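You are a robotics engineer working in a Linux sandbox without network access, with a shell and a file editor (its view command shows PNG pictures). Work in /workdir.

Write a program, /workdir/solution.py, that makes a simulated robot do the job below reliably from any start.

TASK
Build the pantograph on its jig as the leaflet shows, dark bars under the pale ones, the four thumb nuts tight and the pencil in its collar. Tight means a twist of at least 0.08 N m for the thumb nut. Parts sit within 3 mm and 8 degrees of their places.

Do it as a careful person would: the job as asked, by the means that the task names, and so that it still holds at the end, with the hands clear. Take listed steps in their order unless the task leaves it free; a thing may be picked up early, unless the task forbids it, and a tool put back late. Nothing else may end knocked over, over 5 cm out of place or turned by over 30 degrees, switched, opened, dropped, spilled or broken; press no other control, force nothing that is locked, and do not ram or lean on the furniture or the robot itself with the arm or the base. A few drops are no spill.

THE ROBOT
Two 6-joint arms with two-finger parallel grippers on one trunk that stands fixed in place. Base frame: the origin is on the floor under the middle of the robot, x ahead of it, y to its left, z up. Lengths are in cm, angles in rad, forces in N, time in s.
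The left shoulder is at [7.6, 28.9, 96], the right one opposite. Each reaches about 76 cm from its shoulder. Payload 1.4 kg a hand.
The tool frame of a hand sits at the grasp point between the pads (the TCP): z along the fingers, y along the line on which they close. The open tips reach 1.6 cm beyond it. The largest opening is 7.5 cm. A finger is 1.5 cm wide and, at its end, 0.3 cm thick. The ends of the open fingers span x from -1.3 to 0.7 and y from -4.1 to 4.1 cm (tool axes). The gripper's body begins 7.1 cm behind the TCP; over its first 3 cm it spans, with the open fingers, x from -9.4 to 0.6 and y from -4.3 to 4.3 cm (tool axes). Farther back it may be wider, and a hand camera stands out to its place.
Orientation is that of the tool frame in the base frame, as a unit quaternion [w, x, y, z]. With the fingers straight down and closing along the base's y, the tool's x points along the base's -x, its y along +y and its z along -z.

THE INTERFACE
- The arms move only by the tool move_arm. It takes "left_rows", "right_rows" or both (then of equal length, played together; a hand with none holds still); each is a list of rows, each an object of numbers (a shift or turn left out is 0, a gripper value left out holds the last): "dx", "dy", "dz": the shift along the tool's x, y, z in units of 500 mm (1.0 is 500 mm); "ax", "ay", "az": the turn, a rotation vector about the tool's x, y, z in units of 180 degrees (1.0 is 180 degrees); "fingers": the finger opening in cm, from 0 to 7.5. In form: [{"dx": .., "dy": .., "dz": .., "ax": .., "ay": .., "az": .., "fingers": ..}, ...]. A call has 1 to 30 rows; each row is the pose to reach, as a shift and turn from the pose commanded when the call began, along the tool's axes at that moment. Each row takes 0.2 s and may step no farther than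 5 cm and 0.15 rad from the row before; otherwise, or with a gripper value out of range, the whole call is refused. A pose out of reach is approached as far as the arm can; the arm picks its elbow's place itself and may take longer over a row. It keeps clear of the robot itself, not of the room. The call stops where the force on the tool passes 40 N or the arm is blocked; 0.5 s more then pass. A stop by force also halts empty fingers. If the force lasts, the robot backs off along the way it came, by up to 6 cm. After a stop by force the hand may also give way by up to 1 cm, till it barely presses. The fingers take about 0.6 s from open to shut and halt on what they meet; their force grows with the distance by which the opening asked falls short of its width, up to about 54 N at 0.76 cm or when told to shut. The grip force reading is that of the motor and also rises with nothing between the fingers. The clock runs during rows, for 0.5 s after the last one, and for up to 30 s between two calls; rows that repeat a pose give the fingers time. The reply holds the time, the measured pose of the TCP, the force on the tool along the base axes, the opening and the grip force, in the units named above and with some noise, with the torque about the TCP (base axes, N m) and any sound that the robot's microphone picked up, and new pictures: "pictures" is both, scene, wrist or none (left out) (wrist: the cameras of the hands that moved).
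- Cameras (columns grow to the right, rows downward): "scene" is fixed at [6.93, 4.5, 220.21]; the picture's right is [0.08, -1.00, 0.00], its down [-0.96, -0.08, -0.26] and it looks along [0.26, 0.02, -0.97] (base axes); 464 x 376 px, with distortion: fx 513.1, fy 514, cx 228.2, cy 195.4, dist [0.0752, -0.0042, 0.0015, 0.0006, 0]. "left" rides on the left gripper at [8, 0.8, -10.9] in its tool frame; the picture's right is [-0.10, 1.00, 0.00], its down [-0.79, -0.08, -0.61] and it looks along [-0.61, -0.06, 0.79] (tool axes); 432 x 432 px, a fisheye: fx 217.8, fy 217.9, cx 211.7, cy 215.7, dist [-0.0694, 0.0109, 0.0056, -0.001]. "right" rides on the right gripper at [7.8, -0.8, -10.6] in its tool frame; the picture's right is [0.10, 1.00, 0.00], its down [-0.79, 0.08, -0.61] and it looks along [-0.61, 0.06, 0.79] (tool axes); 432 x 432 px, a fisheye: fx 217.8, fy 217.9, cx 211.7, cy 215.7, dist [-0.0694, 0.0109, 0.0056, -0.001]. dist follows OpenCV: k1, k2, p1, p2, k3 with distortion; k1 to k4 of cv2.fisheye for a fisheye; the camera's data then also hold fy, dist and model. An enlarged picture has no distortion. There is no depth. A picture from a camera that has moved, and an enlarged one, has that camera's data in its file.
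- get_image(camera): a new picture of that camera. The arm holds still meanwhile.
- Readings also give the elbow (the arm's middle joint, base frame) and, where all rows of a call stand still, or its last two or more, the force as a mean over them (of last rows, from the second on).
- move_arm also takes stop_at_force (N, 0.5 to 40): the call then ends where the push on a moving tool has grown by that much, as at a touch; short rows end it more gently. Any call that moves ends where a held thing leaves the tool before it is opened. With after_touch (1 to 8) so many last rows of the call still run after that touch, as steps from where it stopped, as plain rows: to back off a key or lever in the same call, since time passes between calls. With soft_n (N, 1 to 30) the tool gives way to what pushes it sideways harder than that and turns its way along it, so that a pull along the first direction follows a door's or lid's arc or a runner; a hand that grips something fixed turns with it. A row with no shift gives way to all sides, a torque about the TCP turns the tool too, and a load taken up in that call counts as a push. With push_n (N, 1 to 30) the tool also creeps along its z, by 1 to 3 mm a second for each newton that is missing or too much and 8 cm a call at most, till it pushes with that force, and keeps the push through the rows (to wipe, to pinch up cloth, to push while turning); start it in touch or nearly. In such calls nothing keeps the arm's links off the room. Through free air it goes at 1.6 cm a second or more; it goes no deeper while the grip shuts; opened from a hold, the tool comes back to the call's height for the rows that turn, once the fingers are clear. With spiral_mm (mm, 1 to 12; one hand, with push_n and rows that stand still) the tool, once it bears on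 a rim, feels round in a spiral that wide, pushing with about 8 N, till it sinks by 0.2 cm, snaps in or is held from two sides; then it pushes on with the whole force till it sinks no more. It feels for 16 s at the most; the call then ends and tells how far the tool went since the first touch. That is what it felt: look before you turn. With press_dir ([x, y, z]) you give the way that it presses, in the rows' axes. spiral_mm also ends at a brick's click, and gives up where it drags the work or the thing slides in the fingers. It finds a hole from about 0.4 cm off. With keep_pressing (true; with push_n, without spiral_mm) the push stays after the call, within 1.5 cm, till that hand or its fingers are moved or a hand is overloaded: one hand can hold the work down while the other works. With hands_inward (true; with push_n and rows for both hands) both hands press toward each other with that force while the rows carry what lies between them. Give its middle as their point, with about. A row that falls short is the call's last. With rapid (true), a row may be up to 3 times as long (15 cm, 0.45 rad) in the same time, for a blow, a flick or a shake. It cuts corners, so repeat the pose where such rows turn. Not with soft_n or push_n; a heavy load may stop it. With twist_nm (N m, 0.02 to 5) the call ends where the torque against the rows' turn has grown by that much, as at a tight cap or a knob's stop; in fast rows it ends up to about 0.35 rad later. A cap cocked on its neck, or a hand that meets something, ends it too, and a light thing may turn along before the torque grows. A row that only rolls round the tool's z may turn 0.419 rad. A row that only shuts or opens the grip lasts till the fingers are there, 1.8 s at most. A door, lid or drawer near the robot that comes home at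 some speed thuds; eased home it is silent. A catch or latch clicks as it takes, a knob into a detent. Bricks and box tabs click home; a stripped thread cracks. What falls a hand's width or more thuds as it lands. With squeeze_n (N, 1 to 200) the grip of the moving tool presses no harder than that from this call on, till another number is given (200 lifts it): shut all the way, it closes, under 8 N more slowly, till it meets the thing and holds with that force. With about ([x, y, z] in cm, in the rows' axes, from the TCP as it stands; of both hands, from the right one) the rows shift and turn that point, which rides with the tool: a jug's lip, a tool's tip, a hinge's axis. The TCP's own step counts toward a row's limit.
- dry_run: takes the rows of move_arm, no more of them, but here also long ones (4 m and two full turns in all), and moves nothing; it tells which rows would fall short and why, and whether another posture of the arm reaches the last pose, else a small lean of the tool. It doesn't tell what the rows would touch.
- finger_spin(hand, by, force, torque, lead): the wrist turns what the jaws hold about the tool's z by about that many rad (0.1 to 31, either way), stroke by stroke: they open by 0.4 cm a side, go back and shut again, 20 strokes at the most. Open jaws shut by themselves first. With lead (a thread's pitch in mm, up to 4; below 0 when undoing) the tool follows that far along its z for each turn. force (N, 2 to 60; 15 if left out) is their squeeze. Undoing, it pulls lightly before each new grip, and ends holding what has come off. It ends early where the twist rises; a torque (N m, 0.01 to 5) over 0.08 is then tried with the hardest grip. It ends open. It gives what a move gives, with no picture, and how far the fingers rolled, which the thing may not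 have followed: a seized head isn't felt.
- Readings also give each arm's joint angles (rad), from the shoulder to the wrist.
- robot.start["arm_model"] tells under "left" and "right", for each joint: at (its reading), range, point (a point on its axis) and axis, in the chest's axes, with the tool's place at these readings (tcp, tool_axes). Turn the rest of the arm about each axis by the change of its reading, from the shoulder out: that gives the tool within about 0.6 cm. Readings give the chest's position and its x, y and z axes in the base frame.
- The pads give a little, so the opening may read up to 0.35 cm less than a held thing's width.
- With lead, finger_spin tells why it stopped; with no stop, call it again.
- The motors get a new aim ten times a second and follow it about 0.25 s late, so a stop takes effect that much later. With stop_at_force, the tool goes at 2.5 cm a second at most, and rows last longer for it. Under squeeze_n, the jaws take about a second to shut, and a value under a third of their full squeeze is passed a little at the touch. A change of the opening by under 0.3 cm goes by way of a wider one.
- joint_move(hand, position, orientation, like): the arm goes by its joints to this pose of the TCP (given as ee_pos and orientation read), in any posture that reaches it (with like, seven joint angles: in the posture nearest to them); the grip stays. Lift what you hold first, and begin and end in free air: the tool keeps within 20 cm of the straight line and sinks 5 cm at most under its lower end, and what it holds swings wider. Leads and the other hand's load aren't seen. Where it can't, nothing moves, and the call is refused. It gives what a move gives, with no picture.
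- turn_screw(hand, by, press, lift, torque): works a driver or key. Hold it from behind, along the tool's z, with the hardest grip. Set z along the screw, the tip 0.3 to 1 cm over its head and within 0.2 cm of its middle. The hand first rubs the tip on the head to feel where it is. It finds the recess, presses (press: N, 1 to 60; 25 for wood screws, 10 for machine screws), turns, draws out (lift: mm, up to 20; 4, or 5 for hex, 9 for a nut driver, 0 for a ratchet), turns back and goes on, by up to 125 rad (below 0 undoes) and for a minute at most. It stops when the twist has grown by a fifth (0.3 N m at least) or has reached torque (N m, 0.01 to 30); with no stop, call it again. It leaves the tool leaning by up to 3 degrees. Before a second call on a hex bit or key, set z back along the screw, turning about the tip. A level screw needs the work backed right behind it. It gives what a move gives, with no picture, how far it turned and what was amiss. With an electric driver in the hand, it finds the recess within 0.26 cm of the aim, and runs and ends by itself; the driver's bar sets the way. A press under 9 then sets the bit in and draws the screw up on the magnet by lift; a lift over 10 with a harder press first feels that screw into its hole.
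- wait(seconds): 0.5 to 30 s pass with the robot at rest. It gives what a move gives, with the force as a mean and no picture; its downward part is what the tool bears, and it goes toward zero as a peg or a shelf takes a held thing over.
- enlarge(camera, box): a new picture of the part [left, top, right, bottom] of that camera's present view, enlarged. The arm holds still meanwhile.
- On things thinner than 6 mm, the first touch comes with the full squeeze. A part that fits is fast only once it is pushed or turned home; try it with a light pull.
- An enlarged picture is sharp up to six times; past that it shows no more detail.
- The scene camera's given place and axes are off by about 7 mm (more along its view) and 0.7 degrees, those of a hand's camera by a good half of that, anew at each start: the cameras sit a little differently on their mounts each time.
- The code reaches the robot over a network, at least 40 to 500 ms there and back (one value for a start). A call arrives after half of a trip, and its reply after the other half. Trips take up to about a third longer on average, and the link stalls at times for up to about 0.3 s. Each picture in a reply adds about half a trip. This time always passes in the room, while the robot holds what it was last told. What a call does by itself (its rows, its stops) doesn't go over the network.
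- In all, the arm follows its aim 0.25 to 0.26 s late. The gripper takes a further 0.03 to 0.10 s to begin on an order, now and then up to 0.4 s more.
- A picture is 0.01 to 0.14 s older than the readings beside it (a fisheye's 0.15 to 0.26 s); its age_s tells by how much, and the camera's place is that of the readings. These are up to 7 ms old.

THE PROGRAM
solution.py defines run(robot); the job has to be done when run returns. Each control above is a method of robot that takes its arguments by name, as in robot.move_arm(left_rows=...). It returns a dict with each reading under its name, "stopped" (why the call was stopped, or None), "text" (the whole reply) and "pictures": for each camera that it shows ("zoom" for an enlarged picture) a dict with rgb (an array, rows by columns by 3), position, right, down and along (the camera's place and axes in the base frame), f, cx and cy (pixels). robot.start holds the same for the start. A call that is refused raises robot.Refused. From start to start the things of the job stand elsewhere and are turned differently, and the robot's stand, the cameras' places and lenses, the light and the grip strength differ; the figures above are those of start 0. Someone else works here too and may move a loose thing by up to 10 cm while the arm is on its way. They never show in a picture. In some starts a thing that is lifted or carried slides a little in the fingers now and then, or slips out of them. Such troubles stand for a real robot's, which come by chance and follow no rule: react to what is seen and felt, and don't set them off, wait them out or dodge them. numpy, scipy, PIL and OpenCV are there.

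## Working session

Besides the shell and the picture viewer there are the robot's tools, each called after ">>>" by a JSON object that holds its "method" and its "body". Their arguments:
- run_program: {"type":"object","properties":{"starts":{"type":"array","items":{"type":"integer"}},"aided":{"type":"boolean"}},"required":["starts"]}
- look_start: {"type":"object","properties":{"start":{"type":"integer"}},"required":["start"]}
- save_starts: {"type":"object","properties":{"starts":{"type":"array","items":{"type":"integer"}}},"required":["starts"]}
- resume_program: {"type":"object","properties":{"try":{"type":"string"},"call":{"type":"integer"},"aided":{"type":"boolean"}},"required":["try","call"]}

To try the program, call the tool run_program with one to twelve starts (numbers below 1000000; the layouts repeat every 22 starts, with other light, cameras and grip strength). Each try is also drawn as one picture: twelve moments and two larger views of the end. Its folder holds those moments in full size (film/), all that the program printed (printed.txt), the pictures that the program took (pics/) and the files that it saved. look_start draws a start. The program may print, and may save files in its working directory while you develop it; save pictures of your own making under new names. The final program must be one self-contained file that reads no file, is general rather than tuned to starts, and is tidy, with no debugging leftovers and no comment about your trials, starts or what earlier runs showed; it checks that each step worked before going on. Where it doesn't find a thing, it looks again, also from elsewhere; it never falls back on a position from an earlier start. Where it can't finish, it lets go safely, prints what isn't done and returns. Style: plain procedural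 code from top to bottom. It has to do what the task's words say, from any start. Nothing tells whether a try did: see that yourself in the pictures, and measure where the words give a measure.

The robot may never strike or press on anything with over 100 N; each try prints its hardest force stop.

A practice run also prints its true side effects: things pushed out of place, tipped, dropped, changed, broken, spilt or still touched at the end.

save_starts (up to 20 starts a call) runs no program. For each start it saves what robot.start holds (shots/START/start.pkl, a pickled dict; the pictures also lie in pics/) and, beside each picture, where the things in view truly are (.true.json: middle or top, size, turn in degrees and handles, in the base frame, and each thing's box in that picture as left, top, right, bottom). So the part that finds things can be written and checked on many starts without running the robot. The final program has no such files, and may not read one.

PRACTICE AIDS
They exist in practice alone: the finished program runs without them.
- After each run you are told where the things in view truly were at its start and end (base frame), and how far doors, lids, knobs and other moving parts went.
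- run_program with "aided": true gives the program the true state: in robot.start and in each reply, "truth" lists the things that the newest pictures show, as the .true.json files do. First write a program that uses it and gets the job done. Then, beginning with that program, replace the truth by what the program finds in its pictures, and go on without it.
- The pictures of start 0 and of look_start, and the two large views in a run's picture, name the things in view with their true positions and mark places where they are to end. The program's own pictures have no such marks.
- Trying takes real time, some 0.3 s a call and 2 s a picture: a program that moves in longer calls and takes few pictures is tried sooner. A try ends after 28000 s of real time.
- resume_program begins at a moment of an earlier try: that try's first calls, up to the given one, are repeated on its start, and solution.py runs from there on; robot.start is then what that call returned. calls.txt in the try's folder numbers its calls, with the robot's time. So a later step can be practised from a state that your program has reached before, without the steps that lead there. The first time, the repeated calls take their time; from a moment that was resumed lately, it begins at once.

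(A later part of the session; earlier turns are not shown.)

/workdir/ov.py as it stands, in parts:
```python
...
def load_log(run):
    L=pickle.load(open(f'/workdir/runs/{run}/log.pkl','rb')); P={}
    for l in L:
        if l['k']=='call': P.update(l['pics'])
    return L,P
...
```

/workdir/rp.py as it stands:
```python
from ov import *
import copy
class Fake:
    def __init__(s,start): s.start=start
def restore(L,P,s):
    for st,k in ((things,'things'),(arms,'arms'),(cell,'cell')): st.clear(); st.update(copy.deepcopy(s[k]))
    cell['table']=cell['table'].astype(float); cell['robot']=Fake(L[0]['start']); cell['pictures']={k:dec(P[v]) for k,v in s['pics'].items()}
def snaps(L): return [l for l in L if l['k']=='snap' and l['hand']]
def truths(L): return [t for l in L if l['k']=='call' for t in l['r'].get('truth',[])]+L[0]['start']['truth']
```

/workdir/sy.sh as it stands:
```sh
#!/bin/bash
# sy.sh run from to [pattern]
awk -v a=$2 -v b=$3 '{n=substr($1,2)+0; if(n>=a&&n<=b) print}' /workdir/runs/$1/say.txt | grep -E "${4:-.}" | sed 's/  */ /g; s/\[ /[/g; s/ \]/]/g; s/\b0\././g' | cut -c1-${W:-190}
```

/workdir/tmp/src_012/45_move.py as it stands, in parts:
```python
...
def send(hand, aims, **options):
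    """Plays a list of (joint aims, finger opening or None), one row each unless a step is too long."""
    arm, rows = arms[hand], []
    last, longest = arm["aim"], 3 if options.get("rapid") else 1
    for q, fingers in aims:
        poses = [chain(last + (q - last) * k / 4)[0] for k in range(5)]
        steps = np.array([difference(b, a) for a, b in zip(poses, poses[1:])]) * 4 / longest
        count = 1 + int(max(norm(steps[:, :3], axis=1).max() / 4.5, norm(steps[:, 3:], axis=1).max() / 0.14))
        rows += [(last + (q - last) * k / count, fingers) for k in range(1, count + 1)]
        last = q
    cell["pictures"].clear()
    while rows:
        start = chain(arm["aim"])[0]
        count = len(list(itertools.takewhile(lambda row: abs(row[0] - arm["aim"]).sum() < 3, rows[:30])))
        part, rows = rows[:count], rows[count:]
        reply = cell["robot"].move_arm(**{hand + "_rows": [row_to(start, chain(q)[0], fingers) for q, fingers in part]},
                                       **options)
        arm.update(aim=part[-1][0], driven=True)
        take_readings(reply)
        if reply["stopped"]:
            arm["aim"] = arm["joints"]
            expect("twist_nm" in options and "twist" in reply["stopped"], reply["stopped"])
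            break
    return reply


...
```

>>> {"method": "run_program", "body": {"starts": [44,46,49,51,55,59,62,63], "aided": true}}

```text
start 44: the program ran to its end; ended at 1285 s after 800 calls; force stops 0; side effects: none; picture: runs/013_start44/film.png
truly, at the start (base frame, cm): pantograph jig middle [45.7, -3.0, 76.5], turned -90.0 degrees; pivot post middle [61.1, -36.0, 76.3], turned 0.0 degrees; pivot post middle [27.4, -21.7, 76.3], turned -33.0 degrees; pivot post middle [61.8, -16.8, 76.3], turned 169.0 degrees; pivot post middle [42.0, -26.7, 76.3], turned -129.0 degrees; long dark bar middle [39.1, 29.3, 75.7], turned 9.0 degrees; short dark bar middle [37.5, 39.2, 75.7], turned 9.0 degrees; short pale bar middle [40.0, 24.4, 75.7], turned 9.0 degrees; long pale bar middle [38.3, 34.2, 76.4], turned 9.0 degrees; red pencil stub middle [59.7, -26.3, 78.7], turned 117.0 degrees; thumb nut middle [30.1, -8.2, 74.7], turned 99.0 degrees; thumb nut middle [33.5, -25.5, 74.7], turned -172.0 degrees; thumb nut middle [48.8, -29.0, 74.7], turned -79.0 degrees; thumb nut middle [30.0, -2.9, 74.7], turned -134.0 degrees; pencil block middle [59.7, -26.4, 76.0], turned 117.0 degrees; bar rest middle [38.7, 31.8, 74.7], turned -81.0 degrees
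truly, at the end (base frame, cm): pantograph jig middle [45.6, -3.0, 76.5], turned -90.0 degrees; pivot post middle [54.1, -3.0, 77.5], turned 180.0 degrees; pivot post middle [46.1, 4.7, 77.5], turned -90.0 degrees; pivot post middle [38.1, -2.9, 77.5], turned 180.0 degrees; pivot post middle [46.1, -10.7, 77.5], turned 180.0 degrees; long dark bar middle [46.2, 4.7, 77.9], turned -44.0 degrees; short dark bar middle [42.1, -6.8, 77.9], turned -44.0 degrees; short pale bar middle [42.2, 0.9, 78.5], turned 44.0 degrees; long pale bar middle [46.1, -10.7, 79.2], turned -136.0 degrees; red pencil stub middle [59.7, -26.3, 78.7], turned 117.0 degrees; thumb nut middle [30.1, -8.2, 74.7], turned 99.0 degrees; thumb nut middle [33.5, -25.5, 74.7], turned -172.0 degrees; thumb nut middle [54.1, -3.0, 79.5], turned 128.0 degrees; thumb nut middle [30.0, -2.9, 74.7], turned -134.0 degrees; bar rest middle [38.7, 31.8, 74.7], turned -81.0 degrees; address label middle [49.2, 54.5, 81.5], turned -90.0 degrees
Trouble: stopped in row 6 (right hand): the held thing left the tool; the commanded pose is now the measured one
Trouble: stopped in row 6 (right hand): the held thing left the tool; the commanded pose is now the measured one
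Trouble: nut 0 isn't between the fingers
Trouble: stopped in row 6 (right hand): the held thing left the tool; the commanded pose is now the measured one
Trouble: nut 0 isn't between the fingers
Trouble: nut 0 isn't between the fingers
Trouble: stopped in row 5 (right hand): the torque grew by the amount asked; the commanded pose is now the measured one
Trouble: stopped in row 4 (right hand): the torque grew by the amount asked; the commanded pose is now the measured one
Trouble: nut 0 isn't between the fingers
Trouble: nut 0 isn't between the fingers
Trouble: nut 0 isn't to be seen on its post
Not done: nut at apex
Not done: nut at left
Not done: nut at right
Not done: nut at base
Not done: pencil at ring

start 46: the program ran to its end; ended at 1571 s after 835 calls; force stops 1, the hardest at 40 N; side effects: none; picture: runs/013_start46/film.png
truly, at the start (base frame, cm): pantograph jig middle [55.7, -23.0, 76.5], turned -90.0 degrees; pivot post middle [39.0, -19.9, 76.3], turned -111.0 degrees; pivot post middle [39.5, -57.1, 76.3], turned -34.0 degrees; pivot post middle [70.2, -41.2, 76.3], turned 113.0 degrees; pivot post middle [50.0, -46.5, 76.3], turned 15.0 degrees; long dark bar middle [51.8, 10.9, 75.7], turned 33.0 degrees; short dark bar middle [46.4, 19.3, 75.7], turned 33.0 degrees; short pale bar middle [54.5, 6.7, 75.7], turned 33.0 degrees; long pale bar middle [49.1, 15.1, 76.4], turned 33.0 degrees; red pencil stub middle [73.3, -48.2, 78.7], turned 112.0 degrees; thumb nut middle [55.3, -47.6, 74.7], turned -5.0 degrees; thumb nut middle [45.7, -52.1, 74.7], turned 23.0 degrees; thumb nut middle [39.8, -24.2, 74.7], turned -42.0 degrees; thumb nut middle [64.7, -47.5, 74.7], turned -154.0 degrees; bar rest middle [50.5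, 13.0, 74.7], turned -57.0 degrees
truly, at the end (base frame, cm): pantograph jig middle [55.7, -23.0, 76.5], turned -90.0 degrees; pivot post middle [56.2, -15.2, 77.5], turned -91.0 degrees; pivot post middle [64.2, -23.0, 77.5], turned 0.0 degrees; pivot post middle [48.2, -23.0, 77.5], turned 90.0 degrees; pivot post middle [56.2, -30.7, 77.5], turned 0.0 degrees; long dark bar middle [56.2, -15.3, 77.9], turned -44.0 degrees; short dark bar middle [52.2, -26.8, 77.9], turned -44.0 degrees; short pale bar middle [52.2, -19.1, 78.5], turned 44.0 degrees; long pale bar middle [56.2, -30.8, 79.2], turned -136.0 degrees; red pencil stub middle [73.3, -48.2, 78.7], turned 112.0 degrees; thumb nut middle [55.3, -47.6, 74.7], turned -5.0 degrees; thumb nut middle [45.7, -52.1, 74.7], turned 23.0 degrees; thumb nut middle [64.2, -23.0, 79.5], turned -49.0 degrees; thumb nut middle [64.7, -47.5, 74.7], turned -154.0 degrees; address label middle [59.2, 34.5, 81.5], turned -90.0 degrees; brown carton back bottom flap middle [43.8, 67.5, 75.1], turned to 0.0 degrees (shut 90.0, open 0.0)
truly, parts that move: brown carton right bottom flap turns from 90 (shut) to 0 (open) degrees: -0 at the start, -0 to -0 on the way, -0 at the end; brown carton back bottom flap turns from 90 (shut) to 0 (open) degrees: 0 at the start, 0 to 0 on the way, 0 at the end
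Trouble: stopped in row 6 (right hand): the torque grew by the amount asked; the commanded pose is now the measured one
Trouble: stopped in row 6 (right hand): the torque grew by the amount asked; the commanded pose is now the measured one
Trouble: stopped in row 5 (right hand): the torque grew by the amount asked; the commanded pose is now the measured one
Trouble: nut 3 isn't between the fingers
Trouble: stopped in row 5 (right hand): the torque grew by the amount asked; the commanded pose is now the measured one
Trouble: nut 3 isn't between the fingers
Trouble: stopped in row 3 (right hand): the force on the tool passed its limit at 40 N (the readings are from after the stop); the commanded pose is now the measured one
Trouble: stopped in row 4 (right hand): the held thing left the tool; the commanded pose is now the measured one
Trouble: stopped in row 4 (right hand): the torque grew by the amount asked; the commanded pose is now the measured one
Trouble: nut 3 isn't between the fingers
Trouble: nut 3 isn't between the fingers
Trouble: stopped in row 4 (right hand): the torque grew by the amount asked; the commanded pose is now the measured one
Not done: nut at apex
Not done: nut at left
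Not done: nut at right
Not done: nut at base
Not done: pencil at ring

start 49: the program ran to its end; ended at 1786 s after 967 calls; force stops 0; side effects: none; picture: runs/013_start49/film.png
truly, at the start (base frame, cm): pantograph jig middle [45.7, 27.0, 76.5], turned -90.0 degrees; pivot post middle [28.5, 38.1, 76.3], turned -25.0 degrees; pivot post middle [29.0, 21.8, 76.3], turned -148.0 degrees; pivot post middle [64.8, -2.8, 76.3], turned 133.0 degrees; pivot post middle [56.0, -4.3, 76.3], turned 167.0 degrees; long dark bar middle [42.7, 55.7, 75.7], turned -12.0 degrees; short dark bar middle [44.8, 65.5, 75.7], turned -12.0 degrees; short pale bar middle [41.6, 50.8, 75.7], turned -12.0 degrees; long pale bar middle [43.7, 60.6, 76.4], turned -12.0 degrees; red pencil stub middle [64.9, 8.4, 78.7], turned 94.0 degrees; thumb nut middle [41.7, 4.6, 74.7], turned -57.0 degrees; thumb nut middle [46.9, 2.8, 74.7], turned 34.0 degrees; thumb nut middle [37.2, -1.3, 74.7], turned 20.0 degrees; thumb nut middle [51.4, -2.0, 74.7], turned 109.0 degrees; bar rest middle [43.2, 58.1, 74.7], turned -102.0 degrees
truly, at the end (base frame, cm): pantograph jig middle [45.7, 27.0, 76.5], turned -90.0 degrees; pivot post middle [46.2, 34.8, 77.5], turned 0.0 degrees; pivot post middle [54.2, 27.0, 77.5], turned -91.0 degrees; pivot post middle [38.2, 27.0, 77.5], turned 180.0 degrees; pivot post middle [46.2, 19.3, 77.5], turned -180.0 degrees; long dark bar middle [46.2, 34.8, 77.9], turned -44.0 degrees; short dark bar middle [42.1, 23.1, 77.9], turned -44.0 degrees; short pale bar middle [42.2, 30.9, 78.5], turned 44.0 degrees; long pale bar middle [46.2, 19.3, 79.2], turned -136.0 degrees; red pencil stub middle [64.9, 8.4, 78.7], turned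 94.0 degrees; thumb nut middle [54.2, 27.0, 79.5], turned -35.0 degrees; thumb nut middle [46.9, 2.8, 74.7], turned 34.0 degrees; thumb nut middle [37.2, -1.3, 74.7], turned 20.0 degrees; thumb nut middle [51.4, -2.0, 74.7], turned 109.0 degrees; bar rest middle [43.2, 58.1, 74.7], turned -102.0 degrees
Trouble: stopped in row 7 (left hand): the torque grew by the amount asked; the commanded pose is now the measured one
Trouble: stopped in row 13 (left hand): the held thing left the tool; the commanded pose is now the measured one
Trouble: stopped in row 12 (left hand): the held thing left the tool; the commanded pose is now the measured one
Trouble: stopped in row 14 (left hand): the held thing left the tool; the commanded pose is now the measured one
Trouble: stopped in row 12 (left hand): the held thing left the tool; the commanded pose is now the measured one
Trouble: stopped in row 1 (left hand): the held thing left the tool; the commanded pose is now the measured one
Trouble: stopped in row 7 (left hand): the torque grew by the amount asked; the commanded pose is now the measured one
Trouble: stopped in row 12 (left hand): the held thing left the tool; the commanded pose is now the measured one
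Trouble: stopped in row 13 (left hand): the held thing left the tool; the commanded pose is now the measured one
Trouble: nut 2 isn't tight yet
Trouble: stopped in row 12 (left hand): the held thing left the tool; the commanded pose is now the measured one
Trouble: nut 2 isn't tight yet
Not done: nut at apex
Not done: nut at left
Not done: nut at right
Not done: nut at base
Not done: pencil at ring

start 51: the program ran to its end; ended at 2070 s after 1142 calls; force stops 0; side effects: panto post elbow on the floor; picture: runs/013_start51/film.png
truly, at the start (base frame, cm): pantograph jig middle [40.5, -2.0, 76.5], turned 84.0 degrees; pivot post middle [43.7, -34.3, 76.3], turned 64.0 degrees; pivot post middle [23.2, -25.4, 76.3], turned 20.0 degrees; pivot post middle [51.9, -36.1, 76.3], turned 162.0 degrees; pivot post middle [56.9, -9.0, 76.3], turned -131.0 degrees; long dark bar middle [39.7, 26.0, 75.7], turned 0.0 degrees; short dark bar middle [39.7, 36.0, 75.7], turned 0.0 degrees; short pale bar middle [39.7, 21.0, 75.7], turned 0.0 degrees; long pale bar middle [34.7, 41.8, 75.0], turned 6.0 degrees; red pencil stub middle [64.4, -27.7, 78.7], turned 78.0 degrees; thumb nut middle [41.0, -28.0, 74.7], turned 68.0 degrees; thumb nut middle [22.6, -18.5, 74.7], turned -136.0 degrees; thumb nut middle [33.7, -35.5, 74.7], turned 70.0 degrees; thumb nut middle [28.0, -28.2, 74.7], turned 143.0 degrees; bar rest middle [39.7, 28.5, 74.7], turned -90.0 degrees; pencil block middle [64.4, -27.8, 76.0], turned 78.0 degrees
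truly, at the end (base frame, cm): pantograph jig middle [40.5, -2.0, 76.5], turned 83.0 degrees; pivot post middle [32.1, -1.0, 77.5], turned 83.0 degrees; pivot post middle [39.1, -9.7, 77.5], turned -97.0 degrees; pivot post middle [40.9, 5.8, 77.5], turned -95.0 degrees; long dark bar middle [39.7, 26.0, 75.7], turned 0.0 degrees; short dark bar middle [39.7, 36.0, 75.7], turned 0.0 degrees; short pale bar middle [39.7, 21.0, 75.7], turned 0.0 degrees; long pale bar middle [34.7, 41.8, 75.0], turned 6.0 degrees; thumb nut middle [41.0, -28.0, 74.7], turned 68.0 degrees; thumb nut middle [22.6, -18.5, 74.7], turned -136.0 degrees; thumb nut middle [33.7, -35.5, 74.7], turned 70.0 degrees; thumb nut middle [28.0, -28.2, 74.7], turned 143.0 degrees; bar rest middle [39.7, 28.5, 74.7], turned -90.0 degrees; address label middle [44.2, 54.5, 81.5], turned -90.0 degrees; label feeder middle [46.8, 54.5, 77.7], turned -90.0 degrees; red tape gun middle [41.1, 68.2, 76.9], turned 5.0 degrees
Trouble: post 1 has moved in the fingers
Trouble: stopped in row 1 (right hand): the held thing left the tool; the commanded pose is now the measured one
Trouble: post 1 isn't where it was
Trouble: no post is to be seen
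Trouble: no post is to be seen
Trouble: no post is to be seen
Trouble: no post is to be seen
Trouble: no post is to be seen
Trouble: no post is to be seen
Trouble: no post is to be seen
Trouble: no post is to be seen
Trouble: no post is to be seen
Trouble: no post is to be seen
Trouble: no post is to be seen
Trouble: no post is to be seen
Not done: post at base
Not done: long dark bar at anchor and left and apex
Not done: short dark bar at base and right
Not done: short pale bar at left and base
Not done: long pale bar at apex and right and ring
Not done: nut at apex
Not done: nut at left
Not done: nut at right
Not done: nut at base
Not done: pencil at ring

start 55: the program ran to its end; ended at 1429 s after 868 calls; force stops 0; side effects: none; picture: runs/013_start55/film.png
truly, at the start (base frame, cm): pantograph jig middle [52.0, 0.3, 76.5], turned 88.0 degrees; pivot post middle [44.4, -26.7, 76.3], turned -60.0 degrees; pivot post middle [42.8, -31.8, 76.3], turned 128.0 degrees; pivot post middle [51.1, -21.3, 76.3], turned -33.0 degrees; pivot post middle [56.6, -25.6, 76.3], turned 54.0 degrees; long dark bar middle [50.3, 35.2, 75.7], turned 14.0 degrees; short dark bar middle [47.9, 44.9, 75.7], turned 14.0 degrees; short pale bar middle [51.5, 30.3, 75.7], turned 14.0 degrees; long pale bar middle [49.1, 40.0, 76.4], turned 14.0 degrees; red pencil stub middle [63.3, -22.5, 78.7], turned 94.0 degrees; thumb nut middle [38.8, -26.1, 74.7], turned -119.0 degrees; thumb nut middle [52.3, -31.1, 74.7], turned -96.0 degrees; thumb nut middle [31.3, -29.7, 74.7], turned 99.0 degrees; thumb nut middle [32.1, -19.3, 74.7], turned -109.0 degrees; bar rest middle [49.7, 37.6, 74.7], turned -76.0 degrees
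truly, at the end (base frame, cm): pantograph jig middle [52.0, 0.3, 76.5], turned 88.0 degrees; pivot post middle [43.5, 0.6, 77.5], turned -91.0 degrees; pivot post middle [59.5, 0.1, 77.5], turned -92.0 degrees; pivot post middle [51.3, -7.4, 77.5], turned -2.0 degrees; pivot post middle [51.8, 8.1, 77.5], turned 178.0 degrees; long dark bar middle [51.3, -7.4, 77.9], turned -46.0 degrees; short dark bar middle [55.6, 4.1, 77.9], turned -46.0 degrees; short pale bar middle [55.4, -3.7, 78.5], turned -138.0 degrees; long pale bar middle [51.8, 8.1, 79.2], turned 42.0 degrees; red pencil stub middle [63.3, -22.5, 78.7], turned 94.0 degrees; thumb nut middle [38.8, -26.1, 74.7], turned -119.0 degrees; thumb nut middle [52.3, -31.1, 74.7], turned -96.0 degrees; thumb nut middle [43.5, 0.6, 79.5], turned 148.0 degrees; thumb nut middle [32.1, -19.3, 74.7], turned -109.0 degrees; bar rest middle [49.7, 37.6, 74.7], turned -76.0 degrees; address label middle [54.2, 59.5, 81.5], turned -90.0 degrees
Trouble: post 3 has moved in the fingers
Trouble: stopped in row 1 (left hand): the held thing left the tool; the commanded pose is now the measured one
Trouble: stopped in row 3 (left hand): the torque grew by the amount asked; the commanded pose is now the measured one
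Trouble: stopped in row 3 (left hand): the torque grew by the amount asked; the commanded pose is now the measured one
Trouble: stopped in row 12 (left hand): the held thing left the tool; the commanded pose is now the measured one
Trouble: stopped in row 1 (left hand): the held thing left the tool; the commanded pose is now the measured one
Trouble: stopped in row 4 (left hand): the torque grew by the amount asked; the commanded pose is now the measured one
Trouble: stopped in row 12 (left hand): the held thing left the tool; the commanded pose is now the measured one
Trouble: stopped in row 1 (left hand): the held thing left the tool; the commanded pose is now the measured one
Trouble: stopped in row 5 (left hand): the torque grew by the amount asked; the commanded pose is now the measured one
Trouble: nut 2 isn't between the fingers
Trouble: stopped in row 12 (left hand): the held thing left the tool; the commanded pose is now the measured one
Trouble: stopped in row 3 (left hand): the torque grew by the amount asked; the commanded pose is now the measured one
Trouble: nut 2 isn't between the fingers
Trouble: stopped in row 1 (left hand): the held thing left the tool; the commanded pose is now the measured one
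Not done: nut at apex
Not done: nut at left
Not done: nut at right
Not done: nut at base
Not done: pencil at ring

start 59: the program ran to its end; ended at 1374 s after 901 calls; force stops 1, the hardest at 40 N; side effects: none; picture: runs/013_start59/film.png
truly, at the start (base frame, cm): pantograph jig middle [55.7, 7.0, 76.5], turned -90.0 degrees; pivot post middle [40.2, 10.8, 76.3], turned 36.0 degrees; pivot post middle [47.6, -23.9, 76.3], turned 81.0 degrees; pivot post middle [50.9, -20.1, 76.3], turned -113.0 degrees; pivot post middle [42.0, -18.2, 76.3], turned -62.0 degrees; long dark bar middle [53.6, 39.2, 75.7], turned 11.0 degrees; short dark bar middle [51.8, 49.0, 75.7], turned 11.0 degrees; short pale bar middle [54.5, 34.3, 75.7], turned 11.0 degrees; long pale bar middle [52.7, 44.1, 76.4], turned 11.0 degrees; red pencil stub middle [61.2, -15.8, 78.7], turned 96.0 degrees; thumb nut middle [70.5, -23.5, 74.7], turned 66.0 degrees; thumb nut middle [72.7, -18.4, 74.7], turned 59.0 degrees; thumb nut middle [55.7, -18.5, 74.7], turned 18.0 degrees; thumb nut middle [40.6, 0.7, 74.7], turned 139.0 degrees; bar rest middle [53.1, 41.7, 74.7], turned -79.0 degrees
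truly, at the end (base frame, cm): pantograph jig middle [55.8, 7.0, 76.5], turned -90.0 degrees; pivot post middle [56.3, -0.8, 77.5], turned -89.0 degrees; pivot post middle [64.3, 6.9, 77.5], turned 180.0 degrees; pivot post middle [56.3, 14.7, 77.5], turned 1.0 degrees; pivot post middle [65.6, 4.2, 76.8], turned -31.0 degrees; long dark bar middle [53.6, 39.2, 75.7], turned 11.0 degrees; short dark bar middle [51.8, 49.0, 75.7], turned 11.0 degrees; short pale bar middle [54.5, 34.3, 75.7], turned 11.0 degrees; long pale bar middle [52.7, 44.1, 76.4], turned 11.0 degrees; red pencil stub middle [61.2, -15.8, 78.7], turned 96.0 degrees; thumb nut middle [70.5, -23.5, 74.7], turned 66.0 degrees; thumb nut middle [72.7, -18.4, 74.7], turned 59.0 degrees; thumb nut middle [55.7, -18.5, 74.7], turned 18.0 degrees; thumb nut middle [40.6, 0.7, 74.7], turned 139.0 degrees; bar rest middle [53.1, 41.7, 74.7], turned -79.0 degrees
Trouble: post 0 isn't in its seat
Trouble: post 3 doesn't go in
Trouble: stopped in row 5 (left hand): the force on the tool passed its limit at 40 N (the readings are from after the stop); the commanded pose is now the measured one
Trouble: post 2 doesn't go in
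Trouble: no post can be brought to its seat
Trouble: no post can be brought to its seat
Trouble: no post can be brought to its seat
Trouble: no post can be brought to its seat
Trouble: no post can be brought to its seat
Trouble: no post can be brought to its seat
Trouble: no post can be brought to its seat
Trouble: no post can be brought to its seat
Trouble: no post can be brought to its seat
Trouble: no post can be brought to its seat
Trouble: no post can be brought to its seat
Trouble: no post can be brought to its seat
Not done: post at base
Not done: long dark bar at anchor and left and apex
Not done: short dark bar at base and right
Not done: short pale bar at left and base
Not done: long pale bar at apex and right and ring
Not done: nut at apex
Not done: nut at left
Not done: nut at right
Not done: nut at base
Not done: pencil at ring

start 62: the program ran to its end; ended at 1974 s after 1109 calls; force stops 0; side effects: none; picture: runs/013_start62/film.png
truly, at the start (base frame, cm): pantograph jig middle [50.7, -3.0, 76.5], turned -90.0 degrees; pivot post middle [63.2, -30.6, 76.3], turned 132.0 degrees; pivot post middle [41.7, -27.2, 76.3], turned 141.0 degrees; pivot post middle [32.0, -36.8, 76.3], turned -144.0 degrees; pivot post middle [39.9, -37.6, 76.3], turned 40.0 degrees; long dark bar middle [51.3, 27.0, 75.7], turned -32.0 degrees; short dark bar middle [56.7, 35.4, 75.7], turned -32.0 degrees; short pale bar middle [48.6, 22.8, 75.7], turned -32.0 degrees; long pale bar middle [54.0, 31.2, 76.4], turned -32.0 degrees; red pencil stub middle [55.7, -31.1, 78.7], turned 115.0 degrees; thumb nut middle [35.2, 1.0, 74.7], turned -58.0 degrees; thumb nut middle [37.6, -25.8, 74.7], turned 88.0 degrees; thumb nut middle [75.5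, -34.5, 74.7], turned -123.0 degrees; thumb nut middle [35.8, -7.5, 74.7], turned -161.0 degrees; bar rest middle [52.7, 29.1, 74.7], turned -122.0 degrees; pencil block middle [55.7, -31.2, 76.0], turned 115.0 degrees
truly, at the end (base frame, cm): pantograph jig middle [50.7, -3.0, 76.5], turned -90.0 degrees; pivot post middle [43.2, -3.0, 77.5], turned 90.0 degrees; pivot post middle [51.1, -10.8, 77.5], turned 180.0 degrees; pivot post middle [51.3, 4.9, 77.6], turned -91.0 degrees; pivot post middle [59.3, -2.9, 77.5], turned 90.0 degrees; long dark bar middle [51.3, 4.9, 78.0], turned -43.0 degrees; short dark bar middle [47.1, -6.9, 77.9], turned -45.0 degrees; short pale bar middle [52.4, -0.6, 78.7], turned -79.0 degrees; long pale bar middle [52.0, -10.8, 80.7], turned -133.0 degrees; red pencil stub middle [55.7, -31.1, 78.7], turned 115.0 degrees; thumb nut middle [51.4, 5.0, 79.6], turned -41.0 degrees; thumb nut middle [37.6, -25.8, 74.7], turned 88.0 degrees; thumb nut middle [75.5, -34.5, 74.7], turned -123.0 degrees; thumb nut middle [59.5, -2.7, 79.6], turned -169.0 degrees; address label middle [54.2, 54.5, 81.5], turned -90.0 degrees; bar rest middle [52.6, 29.1, 74.7], turned -123.0 degrees
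Trouble: stopped in row 11 (right hand): the held thing left the tool; the commanded pose is now the measured one
Trouble: stopped in row 3 (right hand): the torque grew by the amount asked; the commanded pose is now the measured one
Trouble: stopped in row 7 (right hand): the held thing left the tool; the commanded pose is now the measured one
Trouble: nut 0 isn't between the fingers
Trouble: stopped in row 11 (right hand): the held thing left the tool; the commanded pose is now the measured one
Trouble: stopped in row 11 (right hand): the held thing left the tool; the commanded pose is now the measured one
Trouble: stopped in row 1 (right hand): the held thing left the tool; the commanded pose is now the measured one
Trouble: nut 1 isn't between the fingers
Trouble: stopped in row 11 (left hand): the held thing left the tool; the commanded pose is now the measured one
Trouble: stopped in row 4 (left hand): the torque grew by the amount asked; the commanded pose is now the measured one
Trouble: stopped in row 7 (left hand): the held thing left the tool; the commanded pose is now the measured one
Trouble: stopped in row 6 (left hand): the held thing left the tool; the commanded pose is now the measured one
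Trouble: stopped in row 4 (left hand): the torque grew by the amount asked; the commanded pose is now the measured one
Trouble: stopped in row 11 (left hand): the held thing left the tool; the commanded pose is now the measured one
Trouble: stopped in row 1 (left hand): the held thing left the tool; the commanded pose is now the measured one
Trouble: stopped in row 11 (left hand): the held thing left the tool; the commanded pose is now the measured one
Trouble: stopped in row 4 (left hand): the torque grew by the amount asked; the commanded pose is now the measured one
Trouble: stopped in row 11 (left hand): the held thing left the tool; the commanded pose is now the measured one
Trouble: stopped in row 7 (left hand): the held thing left the tool; the commanded pose is now the measured one
Not done: nut at left
Not done: nut at right
Not done: nut at base
Not done: pencil at ring

start 63: the program ran to its end; ended at 1477 s after 757 calls; force stops 0; side effects: none; picture: runs/013_start63/film.png
truly, at the start (base frame, cm): pantograph jig middle [46.7, -4.5, 76.5], turned 85.0 degrees; pivot post middle [50.4, -27.1, 76.3], turned -8.0 degrees; pivot post middle [45.2, -35.7, 76.3], turned 102.0 degrees; pivot post middle [58.5, -37.5, 76.3], turned 2.0 degrees; pivot post middle [53.9, -27.7, 76.3], turned -61.0 degrees; long dark bar middle [50.1, 27.5, 75.7], turned -5.0 degrees; short dark bar middle [50.9, 37.5, 75.7], turned -5.0 degrees; short pale bar middle [49.6, 22.5, 75.7], turned -5.0 degrees; long pale bar middle [43.7, 33.7, 76.2], turned 175.0 degrees; red pencil stub middle [52.6, -35.9, 78.7], turned 67.0 degrees; thumb nut middle [40.5, -30.6, 74.7], turned 126.0 degrees; thumb nut middle [61.3, -33.4, 74.7], turned -148.0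 degrees; thumb nut middle [33.9, -26.8, 74.7], turned -11.0 degrees; thumb nut middle [45.1, -31.5, 74.7], turned -57.0 degrees; bar rest middle [50.3, 30.0, 74.7], turned -95.0 degrees; address label middle [54.2, 54.5, 81.5], turned -90.0 degrees
truly, at the end (base frame, cm): pantograph jig middle [46.7, -4.5, 76.5], turned 85.0 degrees; pivot post middle [45.5, -12.2, 77.5], turned -5.0 degrees; pivot post middle [46.9, 3.3, 77.5], turned 85.0 degrees; pivot post middle [54.2, -5.2, 77.5], turned -5.0 degrees; pivot post middle [38.2, -3.7, 77.5], turned -93.0 degrees; long dark bar middle [45.5, -12.2, 77.9], turned -49.0 degrees; short dark bar middle [50.6, -0.9, 77.9], turned -49.0 degrees; short pale bar middle [49.8, -8.7, 78.5], turned -141.0 degrees; long pale bar middle [46.9, 3.3, 79.2], turned 39.0 degrees; red pencil stub middle [52.6, -35.9, 78.7], turned 67.0 degrees; thumb nut middle [40.5, -30.6, 74.7], turned 126.0 degrees; thumb nut middle [61.3, -33.4, 74.7], turned -148.0 degrees; thumb nut middle [38.2, -3.7, 79.5], turned 2.0 degrees; thumb nut middle [45.1, -31.5, 74.7], turned -57.0 degrees; pencil block middle [52.6, -36.0, 76.0], turned 67.0 degrees; bar rest middle [50.3, 30.0, 74.7], turned -95.0 degrees
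Trouble: stopped in row 3 (right hand): the torque grew by the amount asked; the commanded pose is now the measured one
Trouble: stopped in row 8 (right hand): the torque grew by the amount asked; the commanded pose is now the measured one
Trouble: stopped in row 3 (right hand): the torque grew by the amount asked; the commanded pose is now the measured one
Trouble: stopped in row 8 (right hand): the torque grew by the amount asked; the commanded pose is now the measured one
Trouble: stopped in row 3 (right hand): the torque grew by the amount asked; the commanded pose is now the measured one
Trouble: stopped in row 4 (right hand): the torque grew by the amount asked; the commanded pose is now the measured one
Trouble: stopped in row 3 (right hand): the torque grew by the amount asked; the commanded pose is now the measured one
Trouble: stopped in row 3 (right hand): the torque grew by the amount asked; the commanded pose is now the measured one
Trouble: stopped in row 11 (right hand): the held thing left the tool; the commanded pose is now the measured one
Trouble: stopped in row 4 (right hand): the torque grew by the amount asked; the commanded pose is now the measured one
Trouble: stopped in row 8 (right hand): the torque grew by the amount asked; the commanded pose is now the measured one
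Not done: nut at apex
Not done: nut at left
Not done: nut at right
Not done: nut at base
Not done: pencil at ring
```

```bash
cd /workdir; tail -qn1 runs/013_*/say.txt | cut -c1-60; W=250 ./sy.sh 013_start44 0 9999 'strokes|turned|TROUBLE|NOTE' | sed 's/; the commanded.*//' | head -16;  W=250 ./sy.sh 013_start49 0 9999 'strokes|turned|TROUBLE|NOTE' | sed 's/; the commanded.*//' | head -24
```

```text
[800 1285s] wall 2659.3316411972046 cpu 83.007154692
[835 1570s] wall 2895.833379507065 cpu 87.670304501
[967 1786s] wall 3401.7704594135284 cpu 100.116153862
[1142 2070s] wall 3009.272224187851 cpu 284.414469718
[868 1429s] wall 2410.1742906570435 cpu 110.774535197
[901 1374s] wall 2327.0482790470123 cpu 108.751260278
[1109 1974s] wall 3661.0308969020844 cpu 115.874389704
[757 1477s] wall 2713.286915063858 cpu 126.627094277
[385 565s] strokes right [28. 87.676 -32.324]
[396 588s] turned 2.09 0 5.41 [-.03 -.01 -.11] lag [.2 .4 .1 -.2 .7 .7] F [-3.7 -2.3 -.2] w 2.11 [.0, .01, .05] 15.8 ([54.2, -3.0], [79.4, 80.8], -172.0, 0) ([54.2, -3.0], [75.2, 79.8], -3.0, 0)
[402 600s] turned 2.09 0 5.38 [.1 -.04 .08] lag [.2 1.2 -.9 .8 .5 .8] F [-2.1 -1.2 .9] w 1.99 [.03, .02, .04] 16.5 ([54.1, -2.9], [79.4, 80.8], 80.0, 1) ([54.2, -3.0], [75.2, 79.8], -3.0, 1)
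[408 612s] turned 2.09 0 5.35 [.03 . .] lag [.2 1. -.8 .7 .6 .8] F [-2.8 -1.8 .1] w 2.11 [.01, -.01, .04] 15.8 ([54.2, -3.0], [79.3, 80.8], -35.0, 1) ([54.2, -3.0], [75.2, 79.8], -3.0, 0)
[416 628s] turned 2.08 0 5.31 [-.05 .03 -.2] lag [.2 1.3 -1.7 1.4 .8 .9] F [-1.4 -1.7 -.7] w 2.0 [.03, .01, .03] 16.0 ([54.2, -3.0], [79.3, 80.7], -144.0, 0) ([54.2, -3.0], [75.2, 79.8], -3.0, 0)
[424 643s] turned 2.09 0 5.28 [-.07 .06 -.2] lag [.2 .2 .6 -.1 .9 .8] F [-5.6 -4.5 -.7] w 2.12 [.06, -.04, .01] 16.0 ([54.2, -3.0], [79.3, 80.7], 99.0, 1) ([54.2, -3.0], [75.2, 79.8], -3.0, 1)
[432 656s] turned 2.09 0 5.24 [.11 -.05 .06] lag [.2 .8 -.1 .3 .7 .8] F [-1.4 -.7 .7] w 1.99 [.04, .04, .05] 16.4 ([54.2, -3.0], [79.2, 80.7], -10.0, 1) ([54.2, -3.0], [75.2, 79.8], -3.0, 1)
[439 670s] turned 2.08 0 5.21 [-.04 .06 .14] lag [.1 .9 -.2 .2 .5 .9] F [-3.5 -3. .3] w 2.11 [.01, -.01, .07] 16.3 ([54.2, -3.0], [79.2, 80.6], -126.0, 1) ([54.2, -3.0], [75.2, 79.8], -3.0, 1)
[445 682s] turned 2.08 0 5.17 [-.08 .03 .03] lag [.1 1.6 -1.7 1.2 .8 .9] F [-3.3 -2.8 .7] w 2.0 [.01, -.02, .04] 16.3 ([54.3, -3.0], [79.2, 80.6], 126.0, 1) ([54.2, -3.0], [75.2, 79.8], -3.0, 1)
[452 696s] turned 2.09 0 5.14 [-.02 .02 -.04] lag [.1 1. -.8 .7 .6 .7] F [-4.4 -4.2 .] w 2.11 [.05, -.01, .05] 16.6 ([54.2, -3.0], [79.2, 80.6], 10.0, 0) ([54.2, -3.0], [75.2, 79.8], -3.0, 0)
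[460 712s] turned 2.09 0 5.11 [.01 -.07 .15] lag [.2 .8 .1 . .3 .9] F [-1.1 -2.1 .9] w 1.98 [-.02, .03, .06] 15.6 ([54.3, -3.0], [79.1, 80.6], -99.0, 1) ([54.2, -3.0], [75.2, 79.8], -3.0, 1)
[468 725s] turned 2.09 0 5.09 [.02 .04 -.13] lag [.1 .4 .3 .1 .7 .7] F [-3.6 -3.1 .3] w 2.11 [.04, -.04, .06] 16.2 ([54.2, -3.0], [79.1, 80.5], 145.0, 1) ([54.2, -3.0], [75.2, 79.8], -3.0, 1)
[474 738s] turned 2.09 0 5.05 [.02 -.06 .14] lag [.2 .9 -. .1 .4 .6] F [-4.1 -3.8 .1] w 1.98 [.01, -.04, .05] 16.2 ([54.2, -3.0], [79.1, 80.5], 35.0, 0) ([54.2, -3.0], [75.2, 79.7], -3.0, 0)
[480 751s] turned 2.09 0 5.02 [-.05 .04 -.04] lag [.1 1.1 -.9 .7 .6 .7] F [-5.3 -4.2 .3] w 2.11 [.03, -.05, .1] 16.1 ([54.2, -3.0], [79.0, 80.5], -80.0, 1) ([54.2, -3.0], [75.2, 79.8], -3.0, 0)
[489 769s] turned 2.09 0 4.99 [-.11 .07 -.1] lag [.1 .6 -.1 . .7 .7] F [-2.6 -2.6 .9] w 2.0 [.03, .0, .05] 16.2 ([54.3, -3.0], [79.0, 80.4], 170.0, 1) ([54.2, -3.0], [75.2, 79.8], -3.0, 1)
[495 781s] turned 2.09 0 4.95 [.01 -.04 -.] lag [.2 .9 -.5 .4 .6 .8] F [-4. -4.5 .2] w 2.11 [.02, .0, .05] 15.9 ([54.2, -3.0], [79.0, 80.4], 54.0, 0) ([54.2, -3.0], [75.2, 79.7], -3.0, 0)
[465 727s] strokes left [8. 102.765 -117.235]
[478 756s] turned 3.83 0 5.44 [.05 .1 -.07] lag [.1 -.5 -. .8 -.1 .7] F [2.2 -1.1 .] w 2.12 [.0, .0, .08] 15.8 ([54.2, 26.9], [79.4, 80.8], 103.0, 1) ([54.2, 27.0], [75.2, 79.8], -93.0, 1)
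[486 774s] turned 3.83 0 5.38 [-.03 .14 .04] lag [.2 -.8 .6 . -.1 .7] F [1.5 -1. .] w 2.12 [.0, -.04, .04] 16.2 ([54.2, 27.0], [79.3, 80.7], -117.0, 0) ([54.2, 27.0], [75.2, 79.7], -93.0, 0)
[494 792s] turned 3.84 0 5.32 [-.14 .07 -.03] lag [.2 -.4 -.5 .7 -. .7] F [-.4 -.3 1.] w 2.12 [.01, -.01, .06] 15.7 ([54.1, 27.1], [79.2, 80.7], 24.0, 2) ([54.2, 27.0], [75.2, 79.8], -93.0, 1)
[501 810s] turned 3.83 0 5.26 [.03 .04 -.09] lag [.2 -1. .4 .4 -.1 .9] F [5.2 .2 2.6] w 2.08 [-.06, -.02, .07] 15.9 ([54.2, 27.0], [79.2, 80.6], 165.0, 0) ([54.2, 27.0], [75.2, 79.7], -93.0, 0)
[508 827s] turned 3.83 0 5.2 [.03 .18 -.02] lag [.2 -.8 .1 .4 . .9] F [.9 -.1 .3] w 2.0 [-.03, -.01, .04] 15.7 ([54.2, 27.0], [79.1, 80.5], -49.0, 0) ([54.2, 27.0], [75.2, 79.8], -93.0, 0)
[518 846s] turned 3.83 0 5.16 [.01 .11 -.14] lag [.2 -.7 -.2 .7 -.3 1.] F [2.7 -.1 -.9] w 2.0 [-.03, .02, .03] 15.6 ([54.2, 27.0], [79.1, 80.5], 88.0, 0) ([54.2, 27.0], [75.2, 79.7], -93.0, 0)
[524 861s] turned 3.83 0 5.1 [-.03 .04 -.12] lag [.2 -.8 .2 .3 -.4 .8] F [3.1 -1.1 .9] w 2.0 [-.01, .03, .05] 16.5 ([54.2, 27.0], [79.0, 80.4], -135.0, 1) ([54.2, 27.0], [75.2, 79.8], -93.0, 0)
[530 875s] turned 3.83 0 5.04 [-.05 .15 -.12] lag [.1 -.3 -.7 1.1 -.3 .6] F [.9 -1.1 .5] w 2.06 [.02, -.01, .05] 16.2 ([54.2, 27.0], [78.9, 80.4], 5.0, 0) ([54.2, 27.0], [75.2, 79.7], -93.0, 0)
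[537 892s] turned 3.83 0 4.98 [-.07 .13 -.03] lag [.2 -1. .6 -.2 -.1 .7] F [4.6 -.5 1.4] w 2.1 [-.01, .0, .03] 15.7 ([54.1, 27.0], [78.9, 80.3], 148.0, 1) ([54.2, 27.0], [75.2, 79.8], -93.0, 1)
[544 908s] TROUBLE stopped in row 7 (left hand): the torque grew by the amount asked
[552 920s] strokes left [8. 102.826 -117.174]
[562 944s] TROUBLE stopped in row 13 (left hand): the held thing left the tool
[569 954s] strokes left [8. 102.818 -117.182]
[579 977s] TROUBLE stopped in row 12 (left hand): the held thing left the tool
[586 986s] strokes left [8. 102.844 -117.156]
[598 1013s] TROUBLE stopped in row 14 (left hand): the held thing left the tool
[605 1023s] strokes left [8. 102.849 -117.151]
[616 1048s] TROUBLE stopped in row 12 (left hand): the held thing left the tool
[617 1048s] TROUBLE stopped in row 1 (left hand): the held thing left the tool
[624 1058s] strokes left [8. 102.854 -117.146]
[634 1080s] TROUBLE stopped in row 7 (left hand): the torque grew by the amount asked
[642 1090s] strokes left [8. 102.825 -117.175]
[653 1117s] turned 3.78 1 4.84 [-.11 -.03 -.09] lag [.2 -.7 .4 .2 -1. 3.9] F [1.4 -.4 -.5] w 2.0 [.0, -.02, .25] 16.5 ([54.2, 27.1], [78.8, 80.3], -40.0, 1) ([54.2, 27.0], [75.2, 79.8], -96.0, 1)
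```

```bash
cd /workdir && cat > calls.py <<'E'
# python3 calls.py run from to word
from rp import *
L,P=load_log(sys.argv[1]); a,b=int(sys.argv[2]),int(sys.argv[3]); word=sys.argv[4]; S={l['n']:l for l in L if l['k']=='send'}
for l in L:
    if l['k']=='call' and a<=l['n']<=b and l['name']=='move_arm':
        r=l['r']; h='left' if 'left_rows' in l['kw'] else 'right'; p=np.array(r[h+'_ee_pos']); c=[t for t in r.get('truth',[]) if word in t['name']]
        t=min(c,key=lambda t:norm(np.array(t['centre'])-p)) if c else None
        s=f"{l['n']} {r['t']:.0f} {h[0]}{l['kw'][h+'_rows']}{'S' if 'squeeze_n' in l['kw'] else ''} {S[l['n']]['T'][:3,3].round(1) if l['n'] in S else p.round(0)} w{r[h+'_grip_width']} g{r[h+'_finger_force']:.0f} F{np.round(r[h+'_ft_force'])} tz{r[h+'_ft_torque'][2]} {(r['stopped'] or '')[11:18]+(r['stopped'] or '')[33:50]} {(t['centre'],t['yaw'],t['tilt']) if t else ''} {'SOUND' if 'sound' in r['text'] else ''}"
        print(' '.join(s.replace(',','').replace('. ',' ').replace('.]',']').replace('[ ','[').split()))
E
python3 calls.py 013_start44 496 600 nut | head -64
```

```text
496 782 r2 [54.6 -4.1 81 ] w4.39 g0 F[-0 -1 0] tz0.02 ([54.2 -3.0 79.7] 54.0 0)
497 784 r5 [54 -4 80] w4.39 g0 F[0 -1 0] tz-0.05 ([54.2 -3.0 79.7] 54.0 0)
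498 786 r6 [55.2 -4.7 81.4] w4.39 g0 F[-1 -0 1] tz-0.01 ([54.2 -3.0 79.7] 56.0 0)
501 788 r5 [55 -4.8 81.1] w4.39 g0 F[1 0 1] tz-0.05 ([54.2 -3.0 79.7] 56.0 0)
502 791 r2S [55 -4.8 81 ] w2.05 g16 F[-5 -1 1] tz0.02 ([54.3 -3.0 79.7] 56.0 0)
503 793 r7 [54 -3 81] w1.98 g16 F[2 1 4] tz0.08 ([54.2 -3.0 79.7] 6.0 0)
504 796 r8 [54.5 -4.1 81.1] w1.98 g16 F[-4 -3 -0] tz0.03 ([54.2 -3.0 79.6] -54.0 0)
505 798 r2 [54.5 -4 81.1] w4.38 g0 F[-1 -1 -0] tz0.02 ([54.2 -3.0 79.6] -54.0 0)
506 799 r5 [54 -4 80] w4.38 g0 F[2 1 -0] tz-0.03 ([54.2 -3.0 79.6] -54.0 0)
507 801 r6 [54.9 -4.8 80.8] w4.38 g0 F[-0 -1 -1] tz-0.06 ([54.2 -3.0 79.6] -51.0 0)
508 803 r5 [55.1 -4.8 81.3] w4.38 g0 F[-5 -3 0] tz0.01 ([54.2 -3.0 79.6] -51.0 0)
509 804 r5 [55 -4.8 81.3] w4.38 g0 F[-2 -1 0] tz0.02 ([54.2 -3.0 79.6] -51.0 0)
510 806 r5 [55 -4.8 80.9] w4.38 g0 F[-1 -0 -0] tz-0.01 ([54.2 -3.0 79.6] -51.0 0)
511 809 r2S [55 -4.8 80.9] w2.11 g16 F[-2 -0 1] tz-0.03 ([54.2 -3.0 79.6] -51.0 1)
512 811 r7 [54 -3 81] w2.11 g16 F[-2 -1 3] tz0.04 ([54.2 -3.0 79.6] -111.0 0)
513 813 r8 [54.6 -4.1 80.9] w2.11 g16 F[-2 -2 1] tz0.08 ([54.2 -3.0 79.6] -171.0 0)
514 814 r2 [54.5 -4.1 80.9] w4.39 g0 F[3 2 0] tz0.01 ([54.2 -3.0 79.6] -171.0 0)
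515 816 r5 [54 -4 80] w4.39 g0 F[1 0 1] tz-0.03 ([54.2 -3.0 79.6] -171.0 0)
516 818 r6 [55 -4.8 81 ] w4.39 g0 F[-6 -2 0] tz-0.04 ([54.2 -3.0 79.6] -170.0 0)
517 821 r2S [54.9 -4.9 81 ] w2.05 g16 F[-2 -1 1] tz-0.02 ([54.2 -3.0 79.6] -169.0 0)
518 823 r7 [54 -3 81] w1.98 g16 F[-2 -0 2] tz0.04 ([54.2 -3.0 79.6] 140.0 1)
519 826 r8 [54.5 -4 81 ] w1.98 g16 F[-5 -3 -1] tz0.03 ([54.3 -3.0 79.6] 80.0 1)
520 827 r2 [54.5 -4 81 ] w4.38 g0 F[1 -0 0] tz0.02 ([54.2 -3.0 79.6] 81.0 0)
521 828 r5 [54 -4 80] w4.38 g0 F[2 1 1] tz-0.04 ([54.2 -3.0 79.6] 81.0 0)
522 830 r6 [55 -4.8 80.9] w4.38 g0 F[-6 -2 0] tz0.0 ([54.2 -3.0 79.6] 84.0 0)
523 833 r2S [55 -4.8 81 ] w2.11 g16 F[-2 0 0] tz-0.01 ([54.2 -3.0 79.6] 84.0 0)
524 835 r7 [54 -3 81] w2.11 g16 F[-2 -1 4] tz0.05 ([54.2 -3.0 79.6] 26.0 0)
525 838 r8 [54.6 -4.1 81 ] w2.11 g16 F[-3 -3 0] tz0.08 ([54.3 -3.0 79.6] -35.0 1)
526 839 r2 [54.6 -4.1 81 ] w4.41 g0 F[1 0 0] tz-0.03 ([54.2 -3.0 79.5] -34.0 0)
527 840 r5 [54 -4 80] w4.41 g0 F[1 -0 0] tz-0.01 ([54.2 -3.0 79.5] -34.0 0)
528 842 r6 [54.9 -4.8 80.8] w4.41 g0 F[-4 -1 -0] tz-0.06 ([54.2 -3.0 79.5] -33.0 0)
529 844 r5 [55 -4.7 81.2] w4.41 g0 F[-4 -1 0] tz-0.03 ([54.2 -3.0 79.5] -33.0 0)
530 847 r2S [55 -4.8 81.2] w2.05 g17 F[1 0 2] tz-0.04 ([54.2 -3.0 79.5] -32.0 0)
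531 849 r7 [54 -3 81] w2.09 g22 F[-2 -2 0] tz0.14 ([54.2 -3.0 79.5] -56.0 0)
532 851 r8 [55 -4 81] w0.74 g0 F[5 3 1] tz-0.06 row 6 (e held thing left ([54.2 -3.0 79.5] -53.0 0)
533 852 r2 [56.1 -4.5 80.8] w2.11 g0 F[3 2 0] tz0.0 ([54.2 -3.0 79.5] -52.0 0)
534 855 r11 [54.4 -5.2 88 ] w2.11 g0 F[1 0 0] tz-0.01 ([54.2 -3.0 79.5] -53.0 0)
535 859 r16 [40 -8 95] w7.49 g0 F[2 2 1] tz-0.05 ([54.2 -3.0 79.5] -53.0 0)
536 861 r6 [41.1 -8.1 94.4] w7.49 g0 F[-2 -2 -2] tz-0.01 ([54.2 -3.0 79.5] -53.0 0)
541 868 r22 [51 -5 87] w4.39 g0 F[-6 -2 -1] tz0.03 ([54.2 -3.0 79.5] -53.0 0)
542 870 r4 [53.7 -4.9 84.8] w4.39 g0 F[-4 -1 -1] tz-0.01 ([54.2 -3.0 79.5] -53.0 0)
545 874 r11 [54.8 -4.5 81.8] w4.39 g0 F[-2 0 0] tz-0.02 ([54.2 -3.0 79.5] -53.0 0)
548 876 r5 [54.9 -4.5 81.6] w4.39 g0 F[-3 -2 0] tz-0.01 ([54.2 -3.0 79.5] -53.0 0)
549 878 r5 [54.9 -4.6 81.5] w4.39 g0 F[-5 -2 1] tz-0.01 ([54.2 -3.0 79.5] -53.0 0)
550 880 r5 [54.9 -4.6 81.5] w4.39 g0 F[-6 -3 0] tz0.0 ([54.2 -3.0 79.5] -53.0 0)
551 882 r2S [54.9 -4.5 81.6] w2.08 g16 F[0 -1 2] tz-0.02 ([54.2 -3.0 79.5] -53.0 0)
552 884 r5 [54 -3 81] w2.05 g20 F[5 2 1] tz0.15 ([54.1 -3.0 79.6] -57.0 2)
553 886 r6 [54 -2 82] w0.0 g0 F[4 2 1] tz-0.02 row 6 (e held thing left ([54.3 -2.9 79.6] -53.0 2)
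554 888 r2 [55.3 -3.3 82 ] w1.4 g0 F[2 2 2] tz-0.04 ([54.4 -3.0 79.6] -53.0 2)
555 890 r11 [53.6 -4.7 88.6] w1.4 g0 F[2 1 -0] tz0.01 ([54.2 -3.0 79.5] -52.0 0)
556 894 r15 [41.2 -9 94.4] w7.46 g0 F[1 -0 0] tz0.01 ([54.2 -3.0 79.5] -52.0 0)
561 901 r21 [52 -5 87] w4.36 g0 F[-4 -3 -2] tz-0.01 ([54.2 -3.0 79.5] -52.0 0)
562 902 r4 [54.4 -5.7 85.8] w4.36 g0 F[-4 -2 0] tz-0.02 ([54.2 -3.0 79.5] -52.0 0)
565 907 r13 [55.2 -5.3 81.2] w4.36 g0 F[-4 -2 -0] tz-0.07 ([54.2 -3.0 79.5] -52.0 0)
568 909 r5 [55.6 -4.7 82.3] w4.36 g0 F[-4 -2 0] tz-0.03 ([54.2 -3.0 79.5] -52.0 0)
569 911 r5 [55.3 -4.8 81.9] w4.36 g0 F[-1 -1 0] tz-0.05 ([54.2 -3.0 79.5] -52.0 0)
570 912 r5 [55.3 -4.8 82.3] w4.36 g0 F[-2 -0 1] tz-0.04 ([54.2 -3.0 79.5] -52.0 0)
571 915 r2S [54.8 -4.8 81.9] w0.0 g15 F[2 1 3] tz0.0 ([54.2 -3.0 79.5] -52.0 0)
572 916 r2 [54.9 -4.9 82 ] w1.4 g0 F[1 0 1] tz-0.05 ([54.2 -3.0 79.5] -52.0 0)
573 919 r11 [53.1 -6.7 88.4] w1.4 g0 F[1 1 -2] tz-0.04 ([54.2 -3.0 79.5] -52.0 0)
574 922 r12 [42 -10 94] w7.46 g0 F[4 1 2] tz-0.01 ([54.2 -3.0 79.5] -52.0 0)
575 926 r16 [41.1 -8.7 94.7] w7.46 g0 F[-3 -3 -1] tz0.05 ([54.2 -3.0 79.5] -52.0 0)
580 934 r21 [52 -5 88] w4.36 g0 F[-4 -1 0] tz0.0 ([54.2 -3.0 79.5] -52.0 0)
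581 935 r4 [54.1 -5.7 85.3] w4.36 g0 F[-4 -2 0] tz-0.06 ([54.2 -3.0 79.5] -52.0 0)
```

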